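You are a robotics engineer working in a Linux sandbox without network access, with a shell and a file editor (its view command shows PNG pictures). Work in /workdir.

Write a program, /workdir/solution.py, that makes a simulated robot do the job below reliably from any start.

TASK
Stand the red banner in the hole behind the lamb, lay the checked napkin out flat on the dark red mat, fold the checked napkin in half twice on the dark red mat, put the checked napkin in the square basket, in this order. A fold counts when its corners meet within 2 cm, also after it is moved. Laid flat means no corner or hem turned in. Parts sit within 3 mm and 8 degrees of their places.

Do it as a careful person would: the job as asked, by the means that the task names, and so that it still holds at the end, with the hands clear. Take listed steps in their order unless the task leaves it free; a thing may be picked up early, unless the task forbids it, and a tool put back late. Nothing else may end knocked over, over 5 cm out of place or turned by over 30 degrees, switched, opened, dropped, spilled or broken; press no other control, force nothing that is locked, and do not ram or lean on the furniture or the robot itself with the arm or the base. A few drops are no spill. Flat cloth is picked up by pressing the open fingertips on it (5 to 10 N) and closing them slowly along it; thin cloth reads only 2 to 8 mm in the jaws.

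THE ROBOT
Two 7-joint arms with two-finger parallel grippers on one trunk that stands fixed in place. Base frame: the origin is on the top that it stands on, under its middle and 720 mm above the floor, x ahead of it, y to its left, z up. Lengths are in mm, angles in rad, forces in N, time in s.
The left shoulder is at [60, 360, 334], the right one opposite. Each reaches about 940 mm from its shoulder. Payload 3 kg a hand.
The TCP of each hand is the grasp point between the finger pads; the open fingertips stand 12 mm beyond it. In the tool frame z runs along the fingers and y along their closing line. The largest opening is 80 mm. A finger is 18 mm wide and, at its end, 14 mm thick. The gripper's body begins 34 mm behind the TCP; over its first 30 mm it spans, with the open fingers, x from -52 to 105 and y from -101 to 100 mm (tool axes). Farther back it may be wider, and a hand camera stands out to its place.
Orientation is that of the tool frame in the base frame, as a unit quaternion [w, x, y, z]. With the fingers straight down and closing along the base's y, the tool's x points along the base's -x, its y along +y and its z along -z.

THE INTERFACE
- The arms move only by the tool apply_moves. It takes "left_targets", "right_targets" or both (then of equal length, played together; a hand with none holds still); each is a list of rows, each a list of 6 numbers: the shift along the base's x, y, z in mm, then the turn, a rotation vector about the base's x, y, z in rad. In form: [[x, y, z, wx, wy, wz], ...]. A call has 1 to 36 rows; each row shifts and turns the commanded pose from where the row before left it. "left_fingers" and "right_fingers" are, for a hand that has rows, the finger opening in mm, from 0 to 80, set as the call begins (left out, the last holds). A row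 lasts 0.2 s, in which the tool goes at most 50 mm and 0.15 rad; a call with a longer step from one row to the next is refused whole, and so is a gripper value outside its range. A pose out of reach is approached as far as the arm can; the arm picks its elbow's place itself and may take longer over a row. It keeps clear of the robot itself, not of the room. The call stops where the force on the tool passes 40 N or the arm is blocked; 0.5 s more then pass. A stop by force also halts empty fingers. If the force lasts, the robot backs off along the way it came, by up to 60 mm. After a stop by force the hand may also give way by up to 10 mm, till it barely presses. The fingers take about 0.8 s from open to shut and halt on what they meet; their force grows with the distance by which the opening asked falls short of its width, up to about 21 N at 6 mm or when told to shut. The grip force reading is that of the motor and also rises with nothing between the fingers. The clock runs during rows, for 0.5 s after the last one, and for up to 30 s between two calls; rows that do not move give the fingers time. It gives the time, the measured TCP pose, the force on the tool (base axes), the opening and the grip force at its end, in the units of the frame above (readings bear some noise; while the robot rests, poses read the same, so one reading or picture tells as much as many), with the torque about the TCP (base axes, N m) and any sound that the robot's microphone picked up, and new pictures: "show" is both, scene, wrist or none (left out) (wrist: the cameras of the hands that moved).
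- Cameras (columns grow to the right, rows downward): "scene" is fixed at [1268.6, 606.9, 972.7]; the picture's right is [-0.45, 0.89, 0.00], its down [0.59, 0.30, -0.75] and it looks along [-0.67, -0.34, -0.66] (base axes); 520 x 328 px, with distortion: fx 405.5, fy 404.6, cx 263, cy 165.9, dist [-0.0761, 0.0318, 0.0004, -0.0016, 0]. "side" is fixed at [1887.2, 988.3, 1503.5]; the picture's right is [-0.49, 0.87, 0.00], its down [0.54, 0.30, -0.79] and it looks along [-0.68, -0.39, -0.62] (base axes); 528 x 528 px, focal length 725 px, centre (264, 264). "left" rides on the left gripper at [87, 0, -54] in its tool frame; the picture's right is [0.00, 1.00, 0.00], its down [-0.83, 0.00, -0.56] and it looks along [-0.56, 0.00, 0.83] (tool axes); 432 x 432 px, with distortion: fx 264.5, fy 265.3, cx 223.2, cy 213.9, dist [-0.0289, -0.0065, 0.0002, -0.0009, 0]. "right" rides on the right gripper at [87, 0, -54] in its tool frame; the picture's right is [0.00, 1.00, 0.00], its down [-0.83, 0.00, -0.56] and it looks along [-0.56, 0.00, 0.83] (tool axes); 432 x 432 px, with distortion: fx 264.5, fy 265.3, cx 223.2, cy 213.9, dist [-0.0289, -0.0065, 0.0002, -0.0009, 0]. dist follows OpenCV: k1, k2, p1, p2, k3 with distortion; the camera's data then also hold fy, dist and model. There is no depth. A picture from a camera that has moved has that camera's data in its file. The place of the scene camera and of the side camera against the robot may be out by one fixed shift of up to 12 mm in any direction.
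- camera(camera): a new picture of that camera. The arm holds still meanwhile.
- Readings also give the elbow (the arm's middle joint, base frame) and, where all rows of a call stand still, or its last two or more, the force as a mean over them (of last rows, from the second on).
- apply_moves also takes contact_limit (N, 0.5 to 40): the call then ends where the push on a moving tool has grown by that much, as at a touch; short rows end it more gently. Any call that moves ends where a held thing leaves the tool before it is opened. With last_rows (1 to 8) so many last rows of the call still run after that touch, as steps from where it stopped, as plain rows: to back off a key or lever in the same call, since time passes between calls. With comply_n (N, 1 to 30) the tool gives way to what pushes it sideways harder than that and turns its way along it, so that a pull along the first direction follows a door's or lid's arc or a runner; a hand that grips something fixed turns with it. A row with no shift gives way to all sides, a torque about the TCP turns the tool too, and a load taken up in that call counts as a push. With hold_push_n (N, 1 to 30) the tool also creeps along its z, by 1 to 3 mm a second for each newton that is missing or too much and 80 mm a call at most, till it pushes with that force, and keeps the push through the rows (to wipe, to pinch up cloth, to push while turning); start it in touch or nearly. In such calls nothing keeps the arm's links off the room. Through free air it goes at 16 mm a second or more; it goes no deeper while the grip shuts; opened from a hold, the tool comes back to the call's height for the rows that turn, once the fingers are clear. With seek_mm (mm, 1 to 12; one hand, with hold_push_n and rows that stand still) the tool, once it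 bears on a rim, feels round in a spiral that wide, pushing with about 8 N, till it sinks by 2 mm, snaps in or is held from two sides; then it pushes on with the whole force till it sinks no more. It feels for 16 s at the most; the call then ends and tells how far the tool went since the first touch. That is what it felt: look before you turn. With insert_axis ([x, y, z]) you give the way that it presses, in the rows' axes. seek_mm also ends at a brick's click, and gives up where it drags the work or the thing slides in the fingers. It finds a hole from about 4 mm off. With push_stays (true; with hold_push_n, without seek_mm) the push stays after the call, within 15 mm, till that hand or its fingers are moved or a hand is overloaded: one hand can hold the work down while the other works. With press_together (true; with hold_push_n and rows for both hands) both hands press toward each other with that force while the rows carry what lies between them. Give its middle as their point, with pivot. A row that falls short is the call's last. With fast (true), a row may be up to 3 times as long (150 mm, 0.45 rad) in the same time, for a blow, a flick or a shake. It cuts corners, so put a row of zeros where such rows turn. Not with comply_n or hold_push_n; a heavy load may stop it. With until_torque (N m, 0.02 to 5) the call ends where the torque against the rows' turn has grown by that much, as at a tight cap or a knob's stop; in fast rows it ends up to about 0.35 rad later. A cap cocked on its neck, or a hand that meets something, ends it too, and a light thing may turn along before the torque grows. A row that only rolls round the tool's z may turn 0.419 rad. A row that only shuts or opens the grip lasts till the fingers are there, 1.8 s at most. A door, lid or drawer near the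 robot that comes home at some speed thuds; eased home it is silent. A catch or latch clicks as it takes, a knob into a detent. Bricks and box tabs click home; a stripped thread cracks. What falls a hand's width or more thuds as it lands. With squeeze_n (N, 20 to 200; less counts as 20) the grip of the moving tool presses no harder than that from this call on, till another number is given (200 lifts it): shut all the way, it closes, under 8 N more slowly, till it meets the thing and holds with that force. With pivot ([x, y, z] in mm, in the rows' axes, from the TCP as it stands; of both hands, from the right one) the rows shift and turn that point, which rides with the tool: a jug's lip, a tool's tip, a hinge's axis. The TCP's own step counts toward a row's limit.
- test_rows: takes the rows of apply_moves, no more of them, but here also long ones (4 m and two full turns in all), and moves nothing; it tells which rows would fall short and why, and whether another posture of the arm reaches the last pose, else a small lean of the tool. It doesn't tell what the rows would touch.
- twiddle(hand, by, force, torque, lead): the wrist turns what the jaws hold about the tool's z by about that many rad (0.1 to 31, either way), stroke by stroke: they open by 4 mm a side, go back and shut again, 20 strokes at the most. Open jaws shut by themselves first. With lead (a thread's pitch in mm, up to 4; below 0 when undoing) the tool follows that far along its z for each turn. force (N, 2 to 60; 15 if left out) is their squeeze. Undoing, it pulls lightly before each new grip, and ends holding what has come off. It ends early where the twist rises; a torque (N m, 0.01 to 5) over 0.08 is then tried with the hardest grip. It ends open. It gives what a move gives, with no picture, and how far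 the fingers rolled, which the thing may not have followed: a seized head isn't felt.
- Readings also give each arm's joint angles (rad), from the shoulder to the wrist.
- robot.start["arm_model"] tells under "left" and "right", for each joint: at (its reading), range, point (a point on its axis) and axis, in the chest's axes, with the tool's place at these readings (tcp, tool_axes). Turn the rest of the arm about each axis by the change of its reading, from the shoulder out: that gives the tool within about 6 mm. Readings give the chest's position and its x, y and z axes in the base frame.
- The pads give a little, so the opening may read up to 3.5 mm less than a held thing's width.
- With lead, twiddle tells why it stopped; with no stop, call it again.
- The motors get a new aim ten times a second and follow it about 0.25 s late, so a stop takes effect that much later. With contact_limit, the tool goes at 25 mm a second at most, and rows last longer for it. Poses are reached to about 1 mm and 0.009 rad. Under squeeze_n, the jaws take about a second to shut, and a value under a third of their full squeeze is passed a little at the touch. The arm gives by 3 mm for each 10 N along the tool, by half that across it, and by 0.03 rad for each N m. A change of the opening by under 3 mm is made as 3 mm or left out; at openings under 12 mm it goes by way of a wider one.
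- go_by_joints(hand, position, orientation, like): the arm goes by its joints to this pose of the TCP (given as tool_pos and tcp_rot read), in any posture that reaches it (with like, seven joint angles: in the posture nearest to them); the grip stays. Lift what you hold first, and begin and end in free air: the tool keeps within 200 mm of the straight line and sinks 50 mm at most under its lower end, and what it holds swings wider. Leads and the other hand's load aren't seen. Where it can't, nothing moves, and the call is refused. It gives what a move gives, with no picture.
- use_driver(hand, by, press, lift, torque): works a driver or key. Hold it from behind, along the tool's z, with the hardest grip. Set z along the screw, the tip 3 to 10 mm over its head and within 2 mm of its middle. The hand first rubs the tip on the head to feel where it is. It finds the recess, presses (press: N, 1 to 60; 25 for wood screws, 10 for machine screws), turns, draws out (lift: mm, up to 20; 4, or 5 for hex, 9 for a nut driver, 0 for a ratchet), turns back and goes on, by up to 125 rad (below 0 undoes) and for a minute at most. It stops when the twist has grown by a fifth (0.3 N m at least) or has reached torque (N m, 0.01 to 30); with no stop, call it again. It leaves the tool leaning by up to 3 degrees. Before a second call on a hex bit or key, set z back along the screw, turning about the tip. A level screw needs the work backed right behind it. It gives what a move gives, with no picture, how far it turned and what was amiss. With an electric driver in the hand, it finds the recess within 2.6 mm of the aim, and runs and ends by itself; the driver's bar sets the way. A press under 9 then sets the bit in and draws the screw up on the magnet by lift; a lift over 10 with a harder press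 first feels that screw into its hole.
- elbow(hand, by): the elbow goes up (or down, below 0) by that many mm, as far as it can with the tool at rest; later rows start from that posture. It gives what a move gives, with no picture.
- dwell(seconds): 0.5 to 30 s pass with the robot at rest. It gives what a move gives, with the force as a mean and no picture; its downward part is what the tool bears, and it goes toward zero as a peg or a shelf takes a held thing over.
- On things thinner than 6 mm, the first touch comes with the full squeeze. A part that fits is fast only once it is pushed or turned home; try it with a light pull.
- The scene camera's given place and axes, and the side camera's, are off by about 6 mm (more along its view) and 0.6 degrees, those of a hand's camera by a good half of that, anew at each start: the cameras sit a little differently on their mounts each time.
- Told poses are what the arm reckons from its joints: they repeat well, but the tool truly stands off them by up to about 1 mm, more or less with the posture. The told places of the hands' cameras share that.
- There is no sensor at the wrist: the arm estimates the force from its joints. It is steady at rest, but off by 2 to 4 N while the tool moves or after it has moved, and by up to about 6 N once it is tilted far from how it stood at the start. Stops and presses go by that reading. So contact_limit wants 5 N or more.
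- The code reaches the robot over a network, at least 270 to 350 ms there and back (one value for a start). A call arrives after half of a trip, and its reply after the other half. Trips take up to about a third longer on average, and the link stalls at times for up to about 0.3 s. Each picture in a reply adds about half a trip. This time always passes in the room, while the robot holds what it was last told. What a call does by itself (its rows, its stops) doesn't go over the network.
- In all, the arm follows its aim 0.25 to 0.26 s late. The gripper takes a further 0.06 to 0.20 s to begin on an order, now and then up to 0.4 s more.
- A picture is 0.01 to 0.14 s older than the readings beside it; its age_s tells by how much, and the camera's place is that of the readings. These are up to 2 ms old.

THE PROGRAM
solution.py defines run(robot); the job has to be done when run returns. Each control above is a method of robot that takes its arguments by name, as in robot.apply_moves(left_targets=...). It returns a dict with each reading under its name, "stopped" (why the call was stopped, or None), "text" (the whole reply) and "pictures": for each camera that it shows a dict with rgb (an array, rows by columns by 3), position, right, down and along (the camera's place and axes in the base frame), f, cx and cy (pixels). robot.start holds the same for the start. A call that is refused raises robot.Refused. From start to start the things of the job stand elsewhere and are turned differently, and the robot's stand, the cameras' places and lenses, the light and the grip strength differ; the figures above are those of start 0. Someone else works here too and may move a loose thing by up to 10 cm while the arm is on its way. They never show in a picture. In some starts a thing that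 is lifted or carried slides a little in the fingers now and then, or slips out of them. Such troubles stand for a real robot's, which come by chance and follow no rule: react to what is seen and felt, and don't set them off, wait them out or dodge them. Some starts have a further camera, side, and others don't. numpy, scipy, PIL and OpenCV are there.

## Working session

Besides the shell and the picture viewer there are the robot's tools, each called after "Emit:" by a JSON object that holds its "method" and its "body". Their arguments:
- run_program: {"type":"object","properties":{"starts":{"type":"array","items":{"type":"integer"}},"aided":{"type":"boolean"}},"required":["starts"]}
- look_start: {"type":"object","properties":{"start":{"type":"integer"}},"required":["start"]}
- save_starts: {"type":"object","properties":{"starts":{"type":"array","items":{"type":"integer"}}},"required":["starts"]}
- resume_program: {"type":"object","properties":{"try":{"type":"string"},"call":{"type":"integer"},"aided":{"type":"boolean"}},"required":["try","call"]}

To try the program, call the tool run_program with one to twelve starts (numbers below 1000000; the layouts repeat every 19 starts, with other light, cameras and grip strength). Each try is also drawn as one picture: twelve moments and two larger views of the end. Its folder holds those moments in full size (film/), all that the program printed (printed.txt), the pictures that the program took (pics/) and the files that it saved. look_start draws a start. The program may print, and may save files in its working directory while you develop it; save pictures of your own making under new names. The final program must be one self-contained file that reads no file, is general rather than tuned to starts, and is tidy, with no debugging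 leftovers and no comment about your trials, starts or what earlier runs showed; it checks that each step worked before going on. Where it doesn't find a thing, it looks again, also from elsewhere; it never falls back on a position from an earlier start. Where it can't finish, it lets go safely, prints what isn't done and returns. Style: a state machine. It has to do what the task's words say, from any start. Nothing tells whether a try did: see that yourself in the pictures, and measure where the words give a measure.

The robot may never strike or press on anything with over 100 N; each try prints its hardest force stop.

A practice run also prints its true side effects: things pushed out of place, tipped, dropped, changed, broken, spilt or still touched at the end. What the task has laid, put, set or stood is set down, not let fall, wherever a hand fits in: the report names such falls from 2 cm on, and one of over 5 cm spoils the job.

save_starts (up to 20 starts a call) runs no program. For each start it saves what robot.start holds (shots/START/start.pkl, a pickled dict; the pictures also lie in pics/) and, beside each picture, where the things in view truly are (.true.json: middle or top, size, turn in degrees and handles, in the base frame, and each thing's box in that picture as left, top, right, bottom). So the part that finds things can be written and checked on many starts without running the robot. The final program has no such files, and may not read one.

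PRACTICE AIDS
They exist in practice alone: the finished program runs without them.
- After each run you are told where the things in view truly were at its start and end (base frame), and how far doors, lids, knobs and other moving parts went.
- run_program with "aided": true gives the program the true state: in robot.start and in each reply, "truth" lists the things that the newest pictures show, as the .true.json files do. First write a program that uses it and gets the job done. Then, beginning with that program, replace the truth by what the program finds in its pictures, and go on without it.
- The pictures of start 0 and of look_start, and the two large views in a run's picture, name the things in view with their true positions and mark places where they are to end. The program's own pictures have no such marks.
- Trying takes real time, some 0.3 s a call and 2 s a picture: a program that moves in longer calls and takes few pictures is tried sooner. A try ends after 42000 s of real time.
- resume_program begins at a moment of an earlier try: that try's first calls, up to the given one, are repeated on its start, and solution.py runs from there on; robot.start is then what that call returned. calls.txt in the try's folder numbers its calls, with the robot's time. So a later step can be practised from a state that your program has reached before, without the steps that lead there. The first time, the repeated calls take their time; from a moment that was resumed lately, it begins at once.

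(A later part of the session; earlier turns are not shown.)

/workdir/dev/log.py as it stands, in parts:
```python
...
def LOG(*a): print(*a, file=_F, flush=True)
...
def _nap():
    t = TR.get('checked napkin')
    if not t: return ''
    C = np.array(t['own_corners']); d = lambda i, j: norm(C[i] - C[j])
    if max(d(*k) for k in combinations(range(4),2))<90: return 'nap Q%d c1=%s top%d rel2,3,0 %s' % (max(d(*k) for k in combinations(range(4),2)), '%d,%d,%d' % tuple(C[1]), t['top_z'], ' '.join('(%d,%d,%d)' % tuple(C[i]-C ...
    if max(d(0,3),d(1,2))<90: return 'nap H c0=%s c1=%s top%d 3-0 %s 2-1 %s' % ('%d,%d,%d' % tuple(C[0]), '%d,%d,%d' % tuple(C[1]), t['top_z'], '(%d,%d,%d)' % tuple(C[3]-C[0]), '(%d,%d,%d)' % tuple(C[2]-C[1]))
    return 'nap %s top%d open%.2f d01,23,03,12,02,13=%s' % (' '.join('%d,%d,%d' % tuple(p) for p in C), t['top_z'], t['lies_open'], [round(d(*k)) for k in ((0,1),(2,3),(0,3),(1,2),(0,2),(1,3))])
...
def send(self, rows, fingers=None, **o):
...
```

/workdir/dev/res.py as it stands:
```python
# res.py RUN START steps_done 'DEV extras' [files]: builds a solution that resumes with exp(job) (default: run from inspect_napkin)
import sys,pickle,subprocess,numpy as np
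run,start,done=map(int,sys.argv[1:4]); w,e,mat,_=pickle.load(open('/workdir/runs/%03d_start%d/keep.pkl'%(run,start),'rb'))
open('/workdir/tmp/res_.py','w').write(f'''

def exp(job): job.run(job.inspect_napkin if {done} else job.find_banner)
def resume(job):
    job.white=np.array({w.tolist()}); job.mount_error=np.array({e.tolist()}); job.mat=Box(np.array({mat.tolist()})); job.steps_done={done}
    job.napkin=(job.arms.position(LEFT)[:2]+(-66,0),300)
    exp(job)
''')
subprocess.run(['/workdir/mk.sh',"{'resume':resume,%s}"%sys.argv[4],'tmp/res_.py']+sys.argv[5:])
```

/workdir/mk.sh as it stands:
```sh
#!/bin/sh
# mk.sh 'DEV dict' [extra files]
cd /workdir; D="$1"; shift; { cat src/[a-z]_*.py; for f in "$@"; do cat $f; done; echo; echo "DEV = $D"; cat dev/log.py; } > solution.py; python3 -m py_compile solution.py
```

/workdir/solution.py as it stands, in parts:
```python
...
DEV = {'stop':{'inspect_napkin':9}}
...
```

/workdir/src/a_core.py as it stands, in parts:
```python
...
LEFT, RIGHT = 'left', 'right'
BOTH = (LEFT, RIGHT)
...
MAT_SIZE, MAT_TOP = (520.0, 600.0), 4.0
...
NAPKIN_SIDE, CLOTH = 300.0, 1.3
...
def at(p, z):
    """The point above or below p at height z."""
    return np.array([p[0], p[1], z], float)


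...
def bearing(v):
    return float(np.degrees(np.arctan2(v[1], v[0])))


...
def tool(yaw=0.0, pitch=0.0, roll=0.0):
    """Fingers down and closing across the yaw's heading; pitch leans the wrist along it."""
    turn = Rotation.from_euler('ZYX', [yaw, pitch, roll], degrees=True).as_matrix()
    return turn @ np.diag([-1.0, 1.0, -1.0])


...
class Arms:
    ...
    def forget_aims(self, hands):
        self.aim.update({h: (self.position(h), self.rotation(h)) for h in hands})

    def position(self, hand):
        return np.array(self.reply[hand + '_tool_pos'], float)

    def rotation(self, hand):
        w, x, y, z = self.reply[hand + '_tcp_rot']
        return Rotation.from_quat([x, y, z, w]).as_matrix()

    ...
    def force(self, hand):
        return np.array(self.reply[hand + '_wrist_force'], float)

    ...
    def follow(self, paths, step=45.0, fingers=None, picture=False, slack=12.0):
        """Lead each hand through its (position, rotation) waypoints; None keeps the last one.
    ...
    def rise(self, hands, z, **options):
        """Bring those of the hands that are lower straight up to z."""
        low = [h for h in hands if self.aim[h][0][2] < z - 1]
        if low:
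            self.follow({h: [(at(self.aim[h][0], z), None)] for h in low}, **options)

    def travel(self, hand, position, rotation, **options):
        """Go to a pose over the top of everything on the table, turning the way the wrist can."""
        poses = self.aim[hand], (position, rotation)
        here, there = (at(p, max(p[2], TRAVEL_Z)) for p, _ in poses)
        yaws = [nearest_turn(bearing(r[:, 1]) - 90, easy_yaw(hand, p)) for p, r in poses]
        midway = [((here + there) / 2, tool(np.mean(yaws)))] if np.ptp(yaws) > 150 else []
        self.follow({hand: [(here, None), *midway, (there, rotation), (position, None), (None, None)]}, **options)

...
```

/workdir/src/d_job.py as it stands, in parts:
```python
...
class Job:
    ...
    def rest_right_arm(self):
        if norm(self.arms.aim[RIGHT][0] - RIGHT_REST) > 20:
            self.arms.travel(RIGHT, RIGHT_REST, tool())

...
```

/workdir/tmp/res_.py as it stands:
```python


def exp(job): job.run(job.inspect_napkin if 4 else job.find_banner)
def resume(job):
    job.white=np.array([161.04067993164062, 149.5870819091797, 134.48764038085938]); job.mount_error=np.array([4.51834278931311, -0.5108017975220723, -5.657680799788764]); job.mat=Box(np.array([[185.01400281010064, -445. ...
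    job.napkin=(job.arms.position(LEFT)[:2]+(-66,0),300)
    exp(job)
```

```bash
cd /workdir && cat > dev/x9.py <<'EOF'

def exp(job):
    arms=job.arms; STATE[0]='x'
    P={h:(arms.position(h)[:2].copy(),arms.rotation(h)) for h in BOTH}
    yaw={h:bearing(P[h][1][:,1])-90 for h in BOTH}; LOG(yaw)
    def trial(tag,hands,step=0.8,depth=2.5,pitch=0,off=(0,0),**o):
        R={h:tool(yaw[h],pitch) for h in hands}
        touch=MAT_TOP+CLOTH+0.3-min(R[hands[0]][2]@(x,0,12) for x in (-9,9))
        arms.follow({h:[(at(P[h][0]+off,touch+8),R[h]),(at(P[h][0]+off,touch+3),None)] for h in hands},step=[16,2.5])
        n=int(np.ceil((3+depth)/step))
        LOG('--',tag)
        try: arms.send({h:[[0,0,-(3+depth)/n,0,0,0]]*n+[[0]*6]*2 for h in hands},**o); r='ok'
        except Setback as e: r=str(e)[11:18]+str(e)[str(e).find('limit'):][:15]
        print(tag,r,[(round(arms.position(h)[2],1),round(arms.force(h)[2],1)) for h in hands])
        arms.forget_aims(hands); arms.rise(hands,40)
    for T in DEV['T']: trial(str(T),**T)
EOF
python3 dev/res.py 45 124 1 "'T':[dict(hands=BOTH)]*2+[dict(hands=[RIGHT])]*2+[dict(hands=[RIGHT],step=0.25)]*2+[dict(hands=[RIGHT],depth=1)]*2+[dict(hands=[RIGHT],depth=1.7)]*2+[dict(hands=[RIGHT],pitch=-6)]*2+[dict(hands=[RIGHT],pitch=6)]*2+[dict(hands=[RIGHT],contact_limit=6)]*2+[dict(hands=[RIGHT],off=o) for o in ((3,0),(-3,0),(0,3),(0,-3),(0,0))]" dev/x9.py
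```

```text
(no output)
```

Emit:
{"method": "resume_program", "body": {"try": "045_start124", "call": 53, "aided": true}}

```text
start 124: the program ran to its end; ended at 267 s after 63 calls; force stops 19, the hardest at 100 N; side effects: none; picture: runs/046_start124/film.png
truly, at the start (base frame, mm): plaster lamb middle [241.0, 214.0, 40.0], turned 162.0 degrees; easter banner middle [447.0, 212.0, 73.0], turned -98.0 degrees; checked napkin middle [599.0, 322.0, 11.0], its own corners [[504.0, 440.0, 1.0], [507.0, 224.0, 1.0], [690.0, 192.0, 1.0], [683.0, 427.0, 1.0]], 48% lying open; dark red mat top [405.0, -152.0, 4.0], turned -91.0 degrees; square basket top [361.0, 413.0, 5.0], turned -90.0 degrees; square basket middle [361.0, 413.0, 15.0], turned -90.0 degrees; dark red mat middle [405.0, -152.0, 2.0], turned -91.0 degrees; banner block middle [451.0, 239.0, 12.0], turned -98.0 degrees; white egg middle [546.0, 742.0, 71.0], turned 0.0 degrees
truly, at the end (base frame, mm): plaster lamb middle [241.0, 214.0, 40.0], turned 162.0 degrees; easter banner middle [306.0, 185.0, 71.0], turned -35.0 degrees; checked napkin middle [479.0, -50.0, 5.0], its own corners [[626.0, 109.0, 5.0], [344.0, 96.0, 5.0], [334.0, -200.0, 5.0], [627.0, -190.0, 5.0]], 97% lying open; dark red mat top [405.0, -152.0, 4.0], turned -91.0 degrees; square basket top [361.0, 413.0, 5.0], turned -90.0 degrees; dark red mat middle [405.0, -152.0, 2.0], turned -91.0 degrees; banner block middle [450.0, 239.0, 12.0], turned -97.0 degrees; square basket middle [361.0, 413.0, 15.0], turned -90.0 degrees; folded t-shirt middle [376.0, -582.0, 31.0], turned -89.0 degrees; small t-shirt middle [369.0, -584.0, 52.0], its own corners (two of the hem, then the upper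 outer ends) [[479.0, -559.0, 55.0], [476.0, -634.0, 49.0], [397.0, -651.0, 51.0], [400.0, -521.0, 52.0]], the middle of its top edge [480.0, -582.0, 51.0], 29% lying open; folded t-shirt middle [387.0, -589.0, 10.0], turned -91.0 degrees
{'hands': ('left', 'right')} row 8 (limit at 60 N ( [(np.float64(18.1), np.float64(-1.7)), (np.float64(19.1), np.float64(1.8))]
{'hands': ('left', 'right')} row 6 (limit at 57 N ( [(np.float64(17.8), np.float64(-2.1)), (np.float64(18.3), np.float64(3.2))]
{'hands': ['right']} row 7 (limit at 60 N ( [(np.float64(19.0), np.float64(2.5))]
{'hands': ['right']} row 6 (limit at 45 N ( [(np.float64(18.2), np.float64(1.5))]
{'hands': ['right'], 'step': 0.25} row 21 limit at 56 N ( [(np.float64(18.1), np.float64(0.5))]
{'hands': ['right'], 'step': 0.25} row 22 limit at 63 N ( [(np.float64(18.7), np.float64(0.5))]
{'hands': ['right'], 'depth': 1} row 7 (limit at 58 N ( [(np.float64(18.7), np.float64(0.5))]
{'hands': ['right'], 'depth': 1} row 7 (limit at 63 N ( [(np.float64(18.2), np.float64(4.2))]
{'hands': ['right'], 'depth': 1.7} row 7 (limit at 57 N ( [(np.float64(18.8), np.float64(0.9))]
{'hands': ['right'], 'depth': 1.7} row 7 (limit at 78 N ( [(np.float64(19.4), np.float64(3.3))]
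{'hands': ['right'], 'pitch': -6} row 6 (limit at 51 N ( [(np.float64(18.9), np.float64(-0.1))]
{'hands': ['right'], 'pitch': -6} row 7 (limit at 53 N ( [(np.float64(19.1), np.float64(-1.0))]
{'hands': ['right'], 'pitch': 6} row 8 (limit at 63 N ( [(np.float64(19.5), np.float64(1.5))]
{'hands': ['right'], 'pitch': 6} row 7 (limit at 55 N ( [(np.float64(19.5), np.float64(0.9))]
{'hands': ['right'], 'contact_limit': 6} row 5 (d [(np.float64(18.0), np.float64(2.7))]
{'hands': ['right'], 'contact_limit': 6} row 6 (d [(np.float64(18.0), np.float64(1.5))]
{'hands': ['right'], 'off': (3, 0)} row 7 (limit at 56 N ( [(np.float64(17.9), np.float64(5.3))]
{'hands': ['right'], 'off': (-3, 0)} row 8 (limit at 72 N ( [(np.float64(18.9), np.float64(1.1))]
{'hands': ['right'], 'off': (0, 3)} row 7 (limit at 100 N  [(np.float64(18.5), np.float64(1.3))]
{'hands': ['right'], 'off': (0, -3)} row 7 (limit at 62 N ( [(np.float64(19.1), np.float64(1.9))]
{'hands': ['right'], 'off': (0, 0)} row 6 (limit at 59 N ( [(np.float64(18.8), np.float64(1.3))]
t=267 real 211
```

```bash
cd /workdir && sed -i 's/print(tag,r,.*/print(tag,r,*["%.1f/%.0f"%(arms.position(h)[2],arms.force(h)[2]) for h in hands])/; s/trial(str(T),\*\*T)/trial(" ".join(str(v) for v in T.values()),**T)/; s/def trial(tag,hands,/def trial(tag,hands=[RIGHT],dyaw=0,/; s/tool(yaw\[h\],pitch)/tool(yaw[h]+dyaw,pitch)/' dev/x9.py
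python3 dev/res.py 45 124 1 "'T':[dict(off=o) for o in ((0,-40),(0,-40),(30,30),(30,30),(15,0),(30,0),(0,15),(0,30),(0,8),(8,0),(8,8),(-50,30),(-50,0),(60,60),(100,0),(0,100))]+[dict(off=(30,30),dyaw=d) for d in (-30,-60,-90)]" dev/x9.py
```

```text
sed: -e expression #1, char 38: unknown option to 's'
```

Emit:
{"method": "resume_program", "body": {"try": "045_start124", "call": 53, "aided": true}}

```text
start 124: the program ran to its end; ended at 160 s after 0 calls; force stops 0; side effects: none; picture: runs/047_start124/film.png
truly, at the start (base frame, mm): plaster lamb middle [241.0, 214.0, 40.0], turned 162.0 degrees; easter banner middle [447.0, 212.0, 73.0], turned -98.0 degrees; checked napkin middle [599.0, 322.0, 11.0], its own corners [[504.0, 440.0, 1.0], [507.0, 224.0, 1.0], [690.0, 192.0, 1.0], [683.0, 427.0, 1.0]], 48% lying open; dark red mat top [405.0, -152.0, 4.0], turned -91.0 degrees; square basket top [361.0, 413.0, 5.0], turned -90.0 degrees; square basket middle [361.0, 413.0, 15.0], turned -90.0 degrees; dark red mat middle [405.0, -152.0, 2.0], turned -91.0 degrees; banner block middle [451.0, 239.0, 12.0], turned -98.0 degrees; white egg middle [546.0, 742.0, 71.0], turned 0.0 degrees
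truly, at the end (base frame, mm): plaster lamb middle [241.0, 214.0, 40.0], turned 162.0 degrees; easter banner middle [306.0, 185.0, 71.0], turned -35.0 degrees; checked napkin middle [478.0, -50.0, 6.0], its own corners [[626.0, 109.0, 5.0], [343.0, 96.0, 5.0], [334.0, -199.0, 5.0], [626.0, -190.0, 5.0]], 97% lying open; dark red mat top [405.0, -152.0, 4.0], turned -91.0 degrees; square basket top [361.0, 413.0, 5.0], turned -90.0 degrees; dark red mat middle [405.0, -152.0, 2.0], turned -91.0 degrees; banner block middle [450.0, 239.0, 12.0], turned -97.0 degrees; square basket middle [361.0, 413.0, 15.0], turned -90.0 degrees; folded t-shirt middle [376.0, -582.0, 31.0], turned -89.0 degrees; small t-shirt middle [369.0, -584.0, 52.0], its own corners (two of the hem, then the upper outer ends) [[479.0, -559.0, 55.0], [476.0, -634.0, 49.0], [397.0, -651.0, 51.0], [400.0, -521.0, 52.0]], the middle of its top edge [480.0, -582.0, 51.0], 29% lying open; folded t-shirt middle [387.0, -589.0, 10.0], turned -91.0 degrees
Traceback (most recent call last):
  File "solution.py", line 1144, in run
    if 'resume' in DEV: DEV['resume'](job)
                        ~~~~~~~~~~~~~^^^^^
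  File "solution.py", line 1070, in resume
    exp(job)
    ~~~^^^^^
  File "solution.py", line 1086, in exp
    for T in DEV['T']: trial(str(T),**T)
                       ~~~~~^^^^^^^^^^^^
TypeError: exp.<locals>.trial() missing 1 required positional argument: 'hands'

t=160 real 0
```

```bash
cd /workdir && cat > dev/x9.py <<'EOF'

def exp(job):
    arms=job.arms; STATE[0]='x'
    P={h:(arms.position(h)[:2].copy(),arms.rotation(h)) for h in BOTH}
    yaw={h:bearing(P[h][1][:,1])-90 for h in BOTH}; LOG(yaw)
    def trial(tag,hands=[RIGHT],dyaw=0,step=0.8,depth=2.5,pitch=0,roll=0,off=(0,0),**o):
        R={h:tool(yaw[h]+dyaw,pitch,roll) for h in hands}
        touch=MAT_TOP+CLOTH+0.3-min(R[hands[0]][2]@(x,0,12) for x in (-9,9))
        arms.follow({h:[(at(P[h][0]+off,40),R[h]),(at(P[h][0]+off,touch+8),R[h]),(at(P[h][0]+off,touch+3),None)] for h in hands},step=[30,16,2.5])
        n=int(np.ceil((3+depth)/step))
        LOG('--',tag)
        try: arms.send({h:[[0,0,-(3+depth)/n,0,0,0]]*n+[[0]*6]*2 for h in hands},**o); r='ok'
        except Setback as e: r=str(e)[11:18]+str(e)[str(e).find('limit'):][:15]
        print(tag,r,*["%.1f/%.0f"%(arms.position(h)[2],arms.force(h)[2]) for h in hands])
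        arms.forget_aims(hands); arms.rise(hands,40)
    for T in DEV['T']: trial(" ".join(str(v) for v in T.values()),**T)
EOF
python3 dev/res.py 45 124 1 "'T':[dict(off=o) for o in ((0,-40),(0,-40),(30,30),(30,30),(15,0),(30,0),(0,15),(0,30),(0,8),(8,0),(8,8),(-50,30),(-50,0),(60,60),(100,0),(0,100))]+[dict(off=(30,30),dyaw=d) for d in (-30,-60,-90)]" dev/x9.py
```

```text
(no output)
```

Emit:
{"method": "resume_program", "body": {"try": "045_start124", "call": 53, "aided": true}}

```text
start 124: the program ran to its end; ended at 244 s after 46 calls; force stops 10, the hardest at 99 N; side effects: checked napkin is still touched; picture: runs/048_start124/film.png
truly, at the start (base frame, mm): plaster lamb middle [241.0, 214.0, 40.0], turned 162.0 degrees; easter banner middle [447.0, 212.0, 73.0], turned -98.0 degrees; checked napkin middle [599.0, 322.0, 11.0], its own corners [[504.0, 440.0, 1.0], [507.0, 224.0, 1.0], [690.0, 192.0, 1.0], [683.0, 427.0, 1.0]], 48% lying open; dark red mat top [405.0, -152.0, 4.0], turned -91.0 degrees; square basket top [361.0, 413.0, 5.0], turned -90.0 degrees; square basket middle [361.0, 413.0, 15.0], turned -90.0 degrees; dark red mat middle [405.0, -152.0, 2.0], turned -91.0 degrees; banner block middle [451.0, 239.0, 12.0], turned -98.0 degrees; white egg middle [546.0, 742.0, 71.0], turned 0.0 degrees
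truly, at the end (base frame, mm): plaster lamb middle [241.0, 214.0, 40.0], turned 162.0 degrees; easter banner middle [306.0, 185.0, 71.0], turned -35.0 degrees; checked napkin middle [478.0, -51.0, 5.0], its own corners [[627.0, 108.0, 5.0], [344.0, 97.0, 5.0], [333.0, -199.0, 5.0], [625.0, -192.0, 5.0]], 97% lying open; dark red mat top [405.0, -152.0, 4.0], turned -91.0 degrees; square basket top [361.0, 413.0, 5.0], turned -90.0 degrees; dark red mat middle [405.0, -152.0, 2.0], turned -91.0 degrees; banner block middle [450.0, 239.0, 12.0], turned -97.0 degrees; square basket middle [361.0, 413.0, 15.0], turned -90.0 degrees
(0, -40) ok 16.6/5
(0, -40) ok 16.7/8
(30, 30) row 4 (limit at 70 N ( 18.1/0
(30, 30) row 8 (limit at 96 N ( 18.0/2
(15, 0) row 8 (limit at 68 N ( 18.9/0
(30, 0) row 7 (limit at 71 N ( 19.0/2
(0, 15) row 7 (limit at 73 N ( 18.4/0
(0, 30) row 9 (limit at 99 N ( 19.2/4
(0, 8) row 7 (limit at 96 N ( 19.1/0
(8, 0) row 7 (limit at 94 N ( 18.2/2
(8, 8) row 7 (limit at 70 N ( 18.9/-0
(-50, 30) ok 17.4/35
(-50, 0) ok 17.6/20
(60, 60) ok 17.8/26
(100, 0) ok 17.8/34
y", line 1079, in trial
    arms.follow({h:[(at(P[h][0]+off,40),R[h]),(at(P[h][0]+off,touch+8),R[h]),(at(P[h][0]+off,touch+3),None)] for h in hands},step=[30,16,2.5])
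    ~~~~~~~~~~~^^^^^^^^^^^^^^^^^^^^^^^^^^^^^^^^^^^^^^^^^^^^^^^^^^^^^^^^^^^^^^^^^^^^^^^^^^^^^^^^^^^^^^^^^^^^^^^^^^^^^^^^^^^^^^^^^^^^^^^^^^^^^^^
  File "solution.py", line 171, in follow
    self.send({h: r[first:last] for h, r in rows.items()}, None if first else fingers, **options)
    ~~~~~~~~~^^^^^^^^^^^^^^^^^^^^^^^^^^^^^^^^^^^^^^^^^^^^^^^^^^^^^^^^^^^^^^^^^^^^^^^^^^^^^^^^^^^^
  File "solution.py", line 1112, in send
    try: _send(self, rows, fingers, **o)
         ~~~~~^^^^^^^^^^^^^^^^^^^^^^^^^^
  File "solution.py", line 146, in send
    raise kind(self.reply['stopped'].split(';')[0])
<run_path>.Setback: stopped in row 8 (right hand): the force on the tool passed its limit at 64 N (the readings are from after the stop)

t=243 real 158
```

```bash
cd /workdir && cat > dev/fz.py <<'EOF'
import re,glob,sys
for f in sorted(glob.glob('runs/0*/log.txt')):
    if int(f[5:8]) not in map(int,sys.argv[1:]): continue
    st='';out=[];prev={}
    for l in open(f):
        if l.startswith('=='): st=l.split()[1]
        for m in re.finditer(r'([lr]) \[([-\d.]+), ([-\d.]+), ([-\d.]+)\] F\[(-?\d+), (-?\d+), (-?\d+)\] w([\d.]+)',l):
            h,x,y,z,fx,fy,fz,w=m.groups(); z=float(z)
            if z<23 and prev.get(h,0)>45 and float(w)>30: out.append('%s:%s%d,%d %.1f/%s%s'%(st[0]+st[5],h,float(x),float(y),z,fz,'!' if 'limit' in l else ''))
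            prev[h]=z
    print(f[5:17],' '.join(out))
EOF
python3 dev/fz.py 31 38 45
```

```text
031_start101 f_:l679,436 14.2/5 sd:l551,229 17.9/8 sd:r582,-15 17.7/5 sd:l600,73 18.1/6 sd:r597,-170 17.7/6 sd:l353,75 18.1/4 sd:r590,70 17.7/5
031_start102 f_:l676,236 13.6/5 sd:l545,25 17.5/5 sd:r575,-221 17.5/2 sd:l392,-27 17.9/6 sd:r365,-265 17.6/2 sd:l383,3 17.6/11 sd:r393,-241 17.9/-1
031_start109 f_:l677,237 13.9/6 sd:l548,32 17.6/4 sd:r579,-208 17.8/9 sd:l365,-10 18.2/1! sd:r370,-259 18.3/5! sd:l361,-17 18.1/2! sd:r372,-253 19.0/2!
031_start110 f_:l679,236 14.4/6 sd:l543,32 18.1/5 sd:r580,-209 17.7/6 sd:l343,-5 17.9/7 sd:r584,4 17.3/2
031_start112 f_:l677,239 13.7/5 sd:l541,44 17.6/4 sd:r579,-200 17.9/5 fo:l322,-134 17.5/5 fo:r590,-122 18.0/4 fa:l454,-43 19.6/3 fa:r448,-163 20.3/0 c_:l562,-101 21.0/3
031_start113 f_:l677,240 13.9/6 sd:l545,44 18.0/7 sd:r578,-199 17.9/4 fo:l320,-135 17.9/7 fo:r589,-123 17.6/2 fa:l461,-41 20.0/3 fa:r450,-163 20.5/-3 c_:l557,-101 20.1/2
038_start114 f_:l677,239 14.2/6 sd:l523,48 17.9/6 sd:r562,-221 17.8/6 fo:l336,-50 17.9/6 fo:r610,-37 17.9/5 fa:l472,18 19.7/12 fa:r463,-104 19.8/5 to:l549,-49 19.4/2
038_start115 f_:l678,238 13.9/6 sd:l526,46 17.7/5 sd:r560,-223 17.8/8 fo:l339,-47 17.6/17 fo:r612,-37 17.7/10 fa:l471,14 19.5/5 fa:r465,-108 19.8/10 to:l560,-44 19.5/1
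038_start116 f_:l678,237 13.9/6 sd:l535,41 17.6/4 sd:r564,-227 17.5/7 fo:l340,-41 17.7/3 fo:r613,-34 17.4/8 fa:l473,16 19.5/6 fa:r464,-106 19.7/8 to:l557,-46 19.3/1
038_start117 f_:l676,236 13.5/5 sd:l535,25 17.3/6 sd:r560,-243 17.5/8 fo:l337,-55 17.2/5 fo:r607,-45 17.2/4 fa:l470,5 19.2/4 fa:r464,-117 19.4/5 to:l551,-54 18.9/1
038_start118 f_:l678,236 14.5/6 sd:l527,38 18.0/9 sd:r558,-233 16.8/4 fo:l337,-49 18.2/15 fo:r609,-42 16.6/4 fa:l472,10 20.1/9 fa:r465,-112 19.0/4 to:l548,-53 19.5/4
038_start120 f_:l677,438 14.1/7 sd:l528,242 17.9/6 sd:r559,-28 17.8/7 fo:l340,-32 17.8/5 fo:r610,-26 17.6/6 fa:l470,25 19.5/10 fa:r464,-96 19.9/4 to:l551,-36 19.3/2
045_start119 f_:l678,236 14.2/9 sd:l517,44 18.0/5 sd:r561,-223 17.8/4 fo:l336,-50 18.0/9 fo:r610,-38 17.9/6 fa:l472,4 19.7/4 fa:r463,-123 20.0/7 to:l555,-32 21.0/3
045_start121 f_:l679,238 14.2/8 sd:l529,46 18.2/9 sd:r560,-223 18.1/7 fo:l336,-50 18.0/4 fo:r610,-37 18.6/7 fa:l471,6 19.6/8 fa:r464,-120 20.3/7 to:l561,-26 21.6/0
045_start122 f_:l678,238 13.7/6 sd:l527,40 17.6/4 sd:r559,-228 17.8/9 fo:l341,-55 17.7/3 fo:r612,-43 17.7/6 fa:l470,0 19.4/4 fa:r463,-126 19.7/8 to:l561,-36 21.2/-1
045_start123 f_:l677,437 14.0/8 sd:l540,233 18.0/0! sd:r559,-39 17.7/0! sd:l511,314 17.7/8 sd:r479,-11 17.8/8 sd:l613,113 17.8/5 sd:r434,-55 17.9/7
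045_start124 f_:l678,237 13.6/5 sd:l530,34 17.6/2 sd:r561,-232 18.2/8 sd:l374,75 17.8/-1! sd:r367,-190 18.7/2! sd:l375,76 17.6/-1! sd:r368,-190 18.5/2!
045_start125 f_:l678,237 14.1/6 sd:l506,40 17.7/5 sd:r545,-227 17.7/4 fo:l338,-43 17.5/8 fo:r611,-36 17.8/7 fa:l473,7 19.6/7 fa:r463,-120 19.9/7 to:l565,-20 20.4/1
```

```bash
cd /workdir && sed -i 's/^        arms.follow({h:\[(at(P\[h\]\[0\]+off,40)/        with suppress(Setback): arms.follow({h:[(at(P[h][0]+off,40)/' dev/x9.py
python3 dev/res.py 45 124 1 "'T':[dict(off=o) for o in ((100,0),(150,0),(220,0))]+[dict(off=(220,0),dyaw=d) for d in (-30,-60,-90)]+[dict(hands=[LEFT],off=o) for o in ((0,0),(30,-30),(100,0),(220,0))]+[dict(off=(30,0),dyaw=d) for d in (-90,-60,-30,0)]" dev/x9.py
```

```text
(no output)
```

Emit:
{"method": "resume_program", "body": {"try": "045_start124", "call": 53, "aided": true}}

```text
start 124: the program ran to its end; ended at 244 s after 42 calls; force stops 7, the hardest at 87 N; side effects: none; picture: runs/049_start124/film.png
truly, at the start (base frame, mm): plaster lamb middle [241.0, 214.0, 40.0], turned 162.0 degrees; easter banner middle [447.0, 212.0, 73.0], turned -98.0 degrees; checked napkin middle [599.0, 322.0, 11.0], its own corners [[504.0, 440.0, 1.0], [507.0, 224.0, 1.0], [690.0, 192.0, 1.0], [683.0, 427.0, 1.0]], 48% lying open; dark red mat top [405.0, -152.0, 4.0], turned -91.0 degrees; square basket top [361.0, 413.0, 5.0], turned -90.0 degrees; square basket middle [361.0, 413.0, 15.0], turned -90.0 degrees; dark red mat middle [405.0, -152.0, 2.0], turned -91.0 degrees; banner block middle [451.0, 239.0, 12.0], turned -98.0 degrees; white egg middle [546.0, 742.0, 71.0], turned 0.0 degrees
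truly, at the end (base frame, mm): plaster lamb middle [241.0, 214.0, 40.0], turned 162.0 degrees; easter banner middle [306.0, 185.0, 71.0], turned -35.0 degrees; checked napkin middle [481.0, -49.0, 5.0], its own corners [[628.0, 109.0, 5.0], [348.0, 98.0, 5.0], [335.0, -196.0, 5.0], [629.0, -190.0, 5.0]], 97% lying open; dark red mat top [405.0, -152.0, 4.0], turned -91.0 degrees; square basket top [361.0, 413.0, 5.0], turned -90.0 degrees; dark red mat middle [405.0, -152.0, 2.0], turned -91.0 degrees; banner block middle [450.0, 239.0, 12.0], turned -97.0 degrees; folded t-shirt middle [376.0, -582.0, 31.0], turned -89.0 degrees; small t-shirt middle [369.0, -584.0, 52.0], its own corners (two of the hem, then the upper outer ends) [[479.0, -559.0, 55.0], [476.0, -634.0, 49.0], [397.0, -651.0, 51.0], [400.0, -521.0, 52.0]], the middle of its top edge [480.0, -582.0, 51.0], 29% lying open; folded t-shirt middle [387.0, -589.0, 10.0], turned -91.0 degrees; square basket middle [361.0, 413.0, 15.0], turned -90.0 degrees
(100, 0) ok 17.9/8
(150, 0) ok 18.0/15
(220, 0) ok 17.9/22
(220, 0) -30 ok 17.6/27
(220, 0) -60 ok 18.0/12
(220, 0) -90 ok 17.8/20
['left'] (0, 0) row 9 (limit at 62 N ( 18.2/-1
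['left'] (30, -30) ok 17.4/5
['left'] (100, 0) ok 17.5/14
['left'] (220, 0) ok 17.7/13
(30, 0) -90 ok 17.6/16
(30, 0) -60 row 6 (limit at 76 N ( 19.2/2
(30, 0) -30 row 7 (limit at 87 N ( 18.4/2
(30, 0) 0 row 7 (limit at 68 N ( 18.9/2
t=243 real 182
```

```bash
cd /workdir && sed -i 's/+\[\[0\]\*6\]\*2 for h in hands/+[[0]*6]*8 for h in hands/; s/trial(" ".join(str(v) for v in T.values()),\*\*T)/trial(" ".join(k[0]+str(v) for k,v in T.items()),**(DEV.get("B",{})|T))/; s/off=(0,0),\*\*o/off=(0,0),w=47,**o/; s/step=\[30,16,2.5\])/step=[30,16,2.5],fingers=w)/' dev/x9.py
python3 dev/res.py 45 124 1 "'B':dict(off=(8,8)),'T':[dict(pitch=p) for p in (-16,16,-25,25,-35,35)]+[dict(depth=d) for d in (-0.3,0,0.3,0.6)]+[dict(roll=3,depth=0),dict(roll=-3,depth=0)]+[dict(w=w) for w in (14,30,70)]+[dict(depth=-1,hold_push_n=n) for n in (2,5)]" dev/x9.py
```

```text
(no output)
```

Emit:
{"method": "resume_program", "body": {"try": "045_start124", "call": 53, "aided": true}}

```text
start 124: the program ran to its end; ended at 259 s after 51 calls; force stops 13, the hardest at 87 N; side effects: none; picture: runs/050_start124/film.png
truly, at the start (base frame, mm): plaster lamb middle [241.0, 214.0, 40.0], turned 162.0 degrees; easter banner middle [447.0, 212.0, 73.0], turned -98.0 degrees; checked napkin middle [599.0, 322.0, 11.0], its own corners [[504.0, 440.0, 1.0], [507.0, 224.0, 1.0], [690.0, 192.0, 1.0], [683.0, 427.0, 1.0]], 48% lying open; dark red mat top [405.0, -152.0, 4.0], turned -91.0 degrees; square basket top [361.0, 413.0, 5.0], turned -90.0 degrees; square basket middle [361.0, 413.0, 15.0], turned -90.0 degrees; dark red mat middle [405.0, -152.0, 2.0], turned -91.0 degrees; banner block middle [451.0, 239.0, 12.0], turned -98.0 degrees; white egg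 middle [546.0, 742.0, 71.0], turned 0.0 degrees
truly, at the end (base frame, mm): plaster lamb middle [241.0, 214.0, 40.0], turned 162.0 degrees; easter banner middle [306.0, 185.0, 71.0], turned -35.0 degrees; checked napkin middle [478.0, -50.0, 6.0], its own corners [[626.0, 109.0, 5.0], [343.0, 96.0, 5.0], [332.0, -200.0, 5.0], [626.0, -192.0, 5.0]], 97% lying open; dark red mat top [405.0, -152.0, 4.0], turned -91.0 degrees; square basket top [361.0, 413.0, 5.0], turned -90.0 degrees; dark red mat middle [405.0, -152.0, 2.0], turned -91.0 degrees; banner block middle [450.0, 239.0, 12.0], turned -97.0 degrees; square basket middle [361.0, 413.0, 15.0], turned -90.0 degrees; folded t-shirt middle [376.0, -582.0, 31.0], turned -89.0 degrees; small t-shirt middle [369.0, -584.0, 52.0], its own corners (two of the hem, then the upper outer ends) [[479.0, -559.0, 55.0], [476.0, -634.0, 49.0], [397.0, -651.0, 51.0], [400.0, -521.0, 52.0]], the middle of its top edge [480.0, -582.0, 51.0], 29% lying open; folded t-shirt middle [387.0, -589.0, 10.0], turned -91.0 degrees
p-16 row 8 (limit at 65 N ( 20.5/0
p16 row 8 (limit at 59 N ( 20.4/1
p-25 row 8 (limit at 87 N ( 21.2/-0
p25 ok 20.2/16
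p-35 row 3 (limit at 79 N ( 21.3/0
p35 ok 20.6/11
d-0.3 row 3 (limit at 56 N ( 18.2/1
d0 ok 18.1/2
d0.3 row 8 (limit at 74 N ( 19.0/2
d0.6 row 7 (limit at 57 N ( 18.3/2
r3 d0 ok 19.5/9
r-3 d0 row 5 (limit at 70 N ( 19.6/-0
w14 row 9 (limit at 61 N ( 18.8/1
w30 row 6 (limit at 51 N ( 18.1/2
w70 row 7 (limit at 48 N ( 18.1/1
d-1 h2 ok 18.1/1
d-1 h5 row 3 (limit at 50 N ( 18.1/4
t=259 real 187
```

```bash
cd /workdir && cat > dev/x10.py <<'EOF'

def exp(job):
    arms=job.arms; STATE[0]='x'
    def trial(h,p,yaw,step=0.8,depth=2.5,pitch=0,w=47,**o):
        R=tool(yaw,pitch)
        touch=MAT_TOP+CLOTH+0.3-min(R[2]@(x,0,12) for x in (-9,9))
        if h==RIGHT and arms.aim[LEFT][0][1]<250: arms.travel(LEFT,np.array([560,300,300.]),tool())
        if h==LEFT: job.rest_right_arm()
        if arms.aim[h][0][2]>100: arms.travel(h,at(p,100),R)
        with suppress(Setback): arms.follow({h:[(at(p,40),R),(at(p,touch+8),R),(at(p,touch+3),None)]},step=[30,16,2.5],fingers=w)
        n=int(np.ceil((3+depth)/step))
        try: arms.send({h:[[0,0,-(3+depth)/n,0,0,0]]*n+[[0]*6]*8},**o); r='ok'
        except Setback as e: r=str(e)[11:18]+str(e)[str(e).find('limit'):][:15]
        print(h[0],p,yaw,r,"%.1f/%.0f"%(arms.position(h)[2],arms.force(h)[2]))
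        LOG(arms.reply['text'])
        arms.forget_aims([h]); arms.rise([h],40)
    for T in DEV['T']: trial(*T)
EOF
python3 dev/res.py 38 114 2 "'T':[(RIGHT,p,90) for p in ((376,-183),(398,-161),(370,-100),(470,-180),(580,-160))]+[(LEFT,p,-90) for p in ((375,75),(375,0),(470,0),(580,75))]+[(LEFT,p,0) for p in ((338,-50),(338,-45),(345,-40))]" dev/x10.py
```

```text
(no output)
```

Emit:
{"method": "resume_program", "body": {"try": "038_start114", "call": 47, "aided": true}}

```text
start 114: the program ran to its end; ended at 228 s after 34 calls; force stops 4, the hardest at 99 N; side effects: none; picture: runs/051_start114/film.png
truly, at the start (base frame, mm): plaster lamb middle [226.0, 230.0, 40.0], turned 152.0 degrees; easter banner middle [435.0, 214.0, 73.0], turned -84.0 degrees; checked napkin middle [599.0, 322.0, 11.0], its own corners [[504.0, 440.0, 1.0], [507.0, 224.0, 1.0], [690.0, 192.0, 1.0], [683.0, 427.0, 1.0]], 48% lying open; dark red mat top [447.0, -151.0, 4.0], turned -90.0 degrees; square basket top [361.0, 413.0, 5.0], turned -90.0 degrees; banner block middle [432.0, 241.0, 12.0], turned -84.0 degrees; square basket middle [361.0, 413.0, 15.0], turned -90.0 degrees; white egg middle [546.0, 742.0, 71.0], turned 0.0 degrees; dark red mat middle [447.0, -151.0, 2.0], turned -90.0 degrees; dye bowl middle [290.0, 750.0, 80.0], turned 0.0 degrees; white egg middle [494.0, 794.0, 71.0], turned 0.0 degrees; boiled egg tray middle [520.0, 820.0, 50.0], turned 90.0 degrees
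truly, at the end (base frame, mm): plaster lamb middle [226.0, 231.0, 40.0], turned 152.0 degrees; easter banner middle [287.0, 194.0, 71.0], turned -37.0 degrees; checked napkin middle [476.0, -49.0, 5.0], its own corners [[627.0, 110.0, 5.0], [329.0, 98.0, 5.0], [336.0, -201.0, 7.0], [626.0, -190.0, 5.0]], 99% lying open; dark red mat top [447.0, -151.0, 4.0], turned -90.0 degrees; square basket top [361.0, 413.0, 5.0], turned -90.0 degrees; dark red mat middle [447.0, -151.0, 2.0], turned -90.0 degrees; small t-shirt middle [369.0, -584.0, 52.0], its own corners (two of the hem, then the upper outer ends) [[479.0, -559.0, 55.0], [476.0, -634.0, 49.0], [397.0, -651.0, 51.0], [400.0, -521.0, 52.0]], the middle of its top edge [480.0, -582.0, 51.0], 29% lying open; folded t-shirt middle [376.0, -582.0, 31.0], turned -89.0 degrees; banner block middle [433.0, 241.0, 12.0], turned -85.0 degrees; folded t-shirt middle [387.0, -589.0, 10.0], turned -91.0 degrees
r (376, -183) 90 row 8 (limit at 68 N ( 18.9/1
r (398, -161) 90 row 8 (limit at 99 N ( 17.6/-0
r (370, -100) 90 row 9 (limit at 81 N ( 17.9/-0
r (470, -180) 90 ok 17.8/9
r (580, -160) 90 ok 17.8/14
l (375, 75) -90 row 11 limit at 64 N ( 17.9/0
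l (375, 0) -90 ok 17.7/9
l (470, 0) -90 ok 17.7/14
l (580, 75) -90 ok 18.0/19
l (338, -50) 0 ok 18.0/30
Traceback (most recent call last):
  File "solution.py", line 1145, in run
    if 'resume' in DEV: DEV['resume'](job)
                        ~~~~~~~~~~~~~^^^^^
  File "solution.py", line 1070, in resume
    exp(job)
    ~~~^^^^^
  File "solution.py", line 1087, in exp
    for T in DEV['T']: trial(*T)
                       ~~~~~^^^^
  File "solution.py", line 1086, in trial
    arms.forget_aims([h]); arms.rise([h],40)
                           ~~~~~~~~~^^^^^^^^
  File "solution.py", line 189, in rise
    self.follow({h: [(at(self.aim[h][0], z), None)] for h in low}, **options)
    ~~~~~~~~~~~^^^^^^^^^^^^^^^^^^^^^^^^^^^^^^^^^^^^^^^^^^^^^^^^^^^^^^^^^^^^^^
  File "solution.py", line 177, in follow
    raise Setback(f'the {hand} hand fell short of its aim')
<run_path>.Setback: the left hand fell short of its aim

t=228 real 194
```

```bash
cd /workdir && grep -m1 -A24 "^t:" runs/051_start114/log.txt | cut -c1-200; grep -i mean runs/051_start114/log.txt | cut -c1-200 | head -30
```

```text
t: 155.1
left_tool_pos: [560.9, 299.9, 300.5]
left_tcp_rot: [-0.001, 0.0, 1.0, 0.002]
left_wrist_force: [0.8, 1.2, 0.5]
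left_wrist_torque: [-0.12, 0.1, -0.02]
left_gripper_width: 79.6
left_finger_force: 0.1
left_joint angles: [-0.056, -0.093, 0.173, 2.262, 0.016, 0.974, 0.108]
left_elbow: [113.0, 349.0, 656.0]
right_tool_pos: [376.3, -182.8, 18.9]
right_tcp_rot: [0.0, 0.708, -0.706, 0.0]
right_wrist_force: [-2.0, 1.3, 0.8]
right_wrist_torque: [-0.05, -0.17, -0.07]
right_gripper_width: 47.3
right_finger_force: 0.1
right_joint angles: [0.688, 0.333, -0.068, 2.763, 0.447, 0.051, -1.398]
right_elbow: [204.1, -249.1, 605.9]
right joints allow a turn about the tool's z of: [4.014, -3.491]
chest position: [0.2, -0.0, 333.9]
chest axes: [[1.0, 0.0, 0.0002], [0.0, 1.0, 0.0], [-0.0002, 0.0, 1.0]]
stops so far: 1, the hardest at 68 N
stopped in row 8 (right hand): the force on the tool passed its limit at 68 N (the readings are from after the stop); the commanded pose is now the measured one
  #5 t157 r [377.1, -182.6, 38.4] F[-1, 2, -3] w47.3 
  #6 t158 r [398.4, -160.2, 19.9] F[-2, 2, -1] w47.3 
  #7 t161 r [399.2, -160.1, 17.6] F[0, 0, 0] w47.3 stopped in row 8 (right hand): the force on the tool passed its limit at 99 N (the readings are from after the stop); the commanded pose is now the m
left_mean force: [1.33, 1.04, 0.19]
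right_mean force: [-3.93, -0.13, 10.47]
left_mean force: [1.74, 1.27, -0.62]
right_mean force: [-2.47, 0.18, 8.64]
left_mean force: [1.79, 1.52, -0.62]
right_mean force: [-5.8, -0.1, 13.48]
left_mean force: [-1.51, 4.07, 9.63]
right_mean force: [-0.63, 2.37, -1.87]
left_mean force: [-1.67, 3.26, 9.46]
right_mean force: [-1.58, 0.31, -0.36]
left_mean force: [-2.72, 5.32, 13.56]
right_mean force: [-0.74, 0.27, -0.03]
left_mean force: [-4.86, 4.79, 18.96]
right_mean force: [-1.1, 0.58, 0.41]
left_mean force: [-5.28, 8.07, 29.98]
right_mean force: [-0.85, 0.36, 0.53]
```

```bash
cd /workdir && tail -32 runs/051_start114/log.txt | cut -c1-250 | grep -v "^right\|chest"; cat > dev/x11.py <<'EOF'

def exp(job):
    arms=job.arms; STATE[0]='x'
    def trial(h,p,yaw,zs,w=47,**o):
        R=tool(yaw,0)
        if h==RIGHT and arms.aim[LEFT][0][1]<250: arms.travel(LEFT,np.array([560,300,300.]),tool())
        if h==LEFT: job.rest_right_arm()
        if arms.aim[h][0][2]>100: arms.travel(h,at(p,100),R)
        with suppress(Setback): arms.follow({h:[(at(p,40),R),(at(p,26),R),(at(p,21),None),(None,None),(None,None)]},step=[30,16,2.5,1,1],fingers=w)
        z0=21; out=[]
        for z in zs:
            n=max(1,int(np.ceil(abs(z-z0)/0.5)))
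            try: arms.send({h:[[0,0,(z-z0)/n,0,0,0]]*n},**o); r=''
            except Setback as e: r='!'+str(e)[str(e).find('limit')+9:][:3]
            out.append('%g:%.1f/%.0f%s'%(z,arms.position(h)[2],arms.force(h)[2],r)); z0=z
            LOG(arms.reply[h+'_joint angles'],arms.reply[h+'_wrist_torque'])
            if r: break
        print(h[0],p,*out)
        arms.forget_aims([h])
        with suppress(Setback): arms.rise([h],40)
        print('  rose to',arms.position(h)[2]); arms.forget_aims([h])
    for T in DEV['T']: trial(*T)
EOF
python3 dev/res.py 38 114 2 "'T':[(LEFT,(338,-50),0,[19,18.5,18,17.5,17,16.5,16,16,16,15,15,15,15]),(LEFT,(300,-50),0,[18,17,16,15,14,14,14,13,13,13]),(RIGHT,(376,-235),90,[18,17,16,15,14,14,14,13,13,13]),(RIGHT,(376,-183),90,[19,18.5,18,18,17.7,17.4,17,16.5,16,16,16,15,15,15,15])]" dev/x11.py
```

```text
left joints allow a turn about the tool's z of: [3.316, -3.84]
stops so far: 4, the hardest at 99 N
  #31 t219 l [578.9, 75.5, 31.6] F[0, 1, -1] w46.5 
  #32 t223 l [337.3, -50.3, 18.0] F[-3, 4, 17] w46.8 
  #33 t227 l [337.4, -50.6, 18.0] F[-5, 8, 30] w46.8 
t: 227.0
left_tool_pos: [337.4, -50.6, 18.0]
left_tcp_rot: [0.003, -0.003, 1.0, -0.001]
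left_wrist_force: [-5.3, 7.9, 29.9]
left_mean force: [-5.28, 8.07, 29.98]
left_wrist_torque: [0.15, 0.06, -0.04]
left_gripper_width: 46.8
left_finger_force: 0.1
left_joint angles: [1.016, 0.499, -0.03, 2.368, 0.044, 0.271, 0.953]
left_elbow: [179.9, 170.9, 572.0]
left joints allow a turn about the tool's z of: [5.411, -1.92]
stops so far: 4, the hardest at 99 N
  #34 t228 l [337.5, -49.0, 27.9] F[0, 1, 1] w46.5 
```

Emit:
{"method": "resume_program", "body": {"try": "038_start114", "call": 47, "aided": true}}

```text
start 114: the program ran to its end; ended at 215 s after 51 calls; force stops 2, the hardest at 51 N; side effects: none; picture: runs/052_start114/film.png
truly, at the start (base frame, mm): plaster lamb middle [226.0, 230.0, 40.0], turned 152.0 degrees; easter banner middle [435.0, 214.0, 73.0], turned -84.0 degrees; checked napkin middle [599.0, 322.0, 11.0], its own corners [[504.0, 440.0, 1.0], [507.0, 224.0, 1.0], [690.0, 192.0, 1.0], [683.0, 427.0, 1.0]], 48% lying open; dark red mat top [447.0, -151.0, 4.0], turned -90.0 degrees; square basket top [361.0, 413.0, 5.0], turned -90.0 degrees; banner block middle [432.0, 241.0, 12.0], turned -84.0 degrees; square basket middle [361.0, 413.0, 15.0], turned -90.0 degrees; white egg middle [546.0, 742.0, 71.0], turned 0.0 degrees; dark red mat middle [447.0, -151.0, 2.0], turned -90.0 degrees; dye bowl middle [290.0, 750.0, 80.0], turned 0.0 degrees; white egg middle [494.0, 794.0, 71.0], turned 0.0 degrees; boiled egg tray middle [520.0, 820.0, 50.0], turned 90.0 degrees
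truly, at the end (base frame, mm): plaster lamb middle [226.0, 231.0, 40.0], turned 152.0 degrees; easter banner middle [287.0, 194.0, 71.0], turned -37.0 degrees; checked napkin middle [476.0, -48.0, 5.0], its own corners [[625.0, 110.0, 5.0], [328.0, 98.0, 5.0], [334.0, -200.0, 6.0], [626.0, -188.0, 5.0]], 99% lying open; dark red mat top [447.0, -151.0, 4.0], turned -90.0 degrees; square basket top [361.0, 413.0, 5.0], turned -90.0 degrees; dark red mat middle [447.0, -151.0, 2.0], turned -90.0 degrees; banner block middle [433.0, 241.0, 12.0], turned -85.0 degrees; square basket middle [361.0, 413.0, 15.0], turned -90.0 degrees; folded t-shirt middle [376.0, -582.0, 31.0], turned -89.0 degrees; small t-shirt middle [369.0, -584.0, 52.0], its own corners (two of the hem, then the upper outer ends) [[479.0, -559.0, 55.0], [476.0, -634.0, 49.0], [397.0, -651.0, 51.0], [400.0, -521.0, 52.0]], the middle of its top edge [480.0, -582.0, 51.0], 29% lying open; folded t-shirt middle [387.0, -589.0, 10.0], turned -91.0 degrees
l (338, -50) 19:18.9/0 18.5:19.0/0 18:18.1/2 17.5:18.1/2 17:17.9/5 16.5:18.0/4 16:18.0/4 16:17.9/3 16:18.0/3 15:17.8/28 15:17.9/10 15:17.9/12 15:18.0/4
  rose to 36.9
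l (300, -50) 18:18.2/1 17:17.2/1 16:16.6/2 15:16.6/5 14:16.7/7 14:16.7/7 14:16.7/7 13:16.7/9 13:16.7/8 13:16.7/8
  rose to 36.5
r (376, -235) 18:17.7/-0 17:16.5/-1 16:16.3/2 15:16.3/1 14:16.3/2 14:16.3/6 14:16.3/6 13:16.3/5 13:16.7/8 13:16.7/13
  rose to 16.4
r (376, -183) 19:18.6/0 18.5:18.7/0 18:18.2/1 18:18.1/1 17.7:18.1/1 17.4:18.2/-1 17:17.9/3!51 
  rose to 40.0
t=215 real 122
```

```bash
cd /workdir && cat > dev/x12.py <<'EOF'

def exp(job):
    arms=job.arms; STATE[0]='x'; DEV['pics']=['x']
    LOG(arms.reply['text'])
    out=[]
    z0={h:arms.position(h)[2] for h in BOTH}
    for z,step in DEV['Z']:
        n=max(1,int(np.ceil(abs(z-z0[LEFT])/step)))
        try: arms.send({h:[[0,0,(z-z0[h])/n,0,0,0]]*n for h in BOTH},**DEV.get('o',{})); r=''
        except Setback as e: r='!'+str(e)[11:]
        z0={h:z for h in BOTH}
        print(z,*['%.1f/%.0f'%(arms.position(h)[2],arms.force(h)[2]) for h in BOTH],r,_nap()[:75])
        if r: break
EOF
python3 dev/res.py 45 123 1 "'Z':[(40,16),(26,16),(21,2.5),(19,0.8),(18,0.8),(17,0.8),(16,0.8),(15,0.8)]" dev/x12.py
```

```text
(no output)
```

Emit:
{"method": "resume_program", "body": {"try": "045_start123", "call": 35, "aided": true}}

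```text
start 123: the program ran to its end; ended at 117 s after 8 calls; force stops 0; side effects: checked napkin is still touched; picture: runs/053_start123/film.png
truly, at the start (base frame, mm): plaster lamb middle [278.0, 445.0, 40.0], turned 171.0 degrees; easter banner middle [438.0, 410.0, 73.0], turned -93.0 degrees; checked napkin middle [599.0, 522.0, 11.0], its own corners [[504.0, 640.0, 1.0], [507.0, 424.0, 1.0], [690.0, 392.0, 1.0], [683.0, 627.0, 1.0]], 48% lying open; dark red mat top [394.0, 48.0, 4.0], turned -92.0 degrees; square basket top [361.0, 613.0, 5.0], turned -90.0 degrees; dark red mat middle [394.0, 48.0, 2.0], turned -92.0 degrees; dye bowl middle [290.0, 950.0, 80.0], turned 0.0 degrees; square basket middle [361.0, 613.0, 15.0], turned -90.0 degrees
truly, at the end (base frame, mm): plaster lamb middle [277.0, 444.0, 40.0], turned 171.0 degrees; easter banner middle [348.0, 446.0, 71.0], turned 18.0 degrees; checked napkin middle [449.0, 79.0, 9.0], its own corners [[572.0, 255.0, 4.0], [337.0, 156.0, 5.0], [365.0, -76.0, 5.0], [595.0, -45.0, 4.0]], 77% lying open; dark red mat top [394.0, 48.0, 4.0], turned -92.0 degrees; square basket top [361.0, 613.0, 5.0], turned -90.0 degrees; dark red mat middle [394.0, 48.0, 2.0], turned -92.0 degrees; banner block middle [440.0, 437.0, 12.0], turned -93.0 degrees; folded t-shirt middle [376.0, -382.0, 31.0], turned -89.0 degrees; folded t-shirt middle [387.0, -389.0, 10.0], turned -91.0 degrees; small t-shirt middle [369.0, -384.0, 52.0], its own corners (two of the hem, then the upper outer ends) [[479.0, -359.0, 55.0], [476.0, -434.0, 49.0], [397.0, -451.0, 51.0], [400.0, -321.0, 52.0]], the middle of its top edge [480.0, -382.0, 51.0], 29% lying open; square basket middle [361.0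, 613.0, 15.0], turned -90.0 degrees
40 39.9/-1 40.5/-0  nap 572,255,5 337,156,5 365,-76,5 595,-45,5 top41 open0.77 d01,23,03,12,02,
26 25.9/1 25.9/0  nap 572,255,5 337,156,5 365,-76,5 595,-45,5 top41 open0.77 d01,23,03,12,02,
21 21.0/-0 21.0/0  nap 572,255,5 337,156,5 365,-76,5 595,-45,5 top41 open0.77 d01,23,03,12,02,
19 18.8/-0 18.9/0  nap 572,255,5 337,156,5 365,-76,5 595,-45,5 top41 open0.77 d01,23,03,12,02,
18 17.9/1 17.9/1  nap 572,255,4 337,156,5 365,-76,5 595,-45,5 top41 open0.77 d01,23,03,12,02,
17 17.8/3 17.6/3  nap 572,255,4 337,156,5 365,-76,5 595,-45,4 top41 open0.77 d01,23,03,12,02,
16 17.7/6 17.5/4  nap 572,255,4 337,156,5 365,-76,5 595,-45,4 top41 open0.77 d01,23,03,12,02,
15 17.6/9 17.5/6  nap 572,255,4 337,156,5 365,-76,5 595,-45,4 top41 open0.77 d01,23,03,12,02,
t=116 real 31
```

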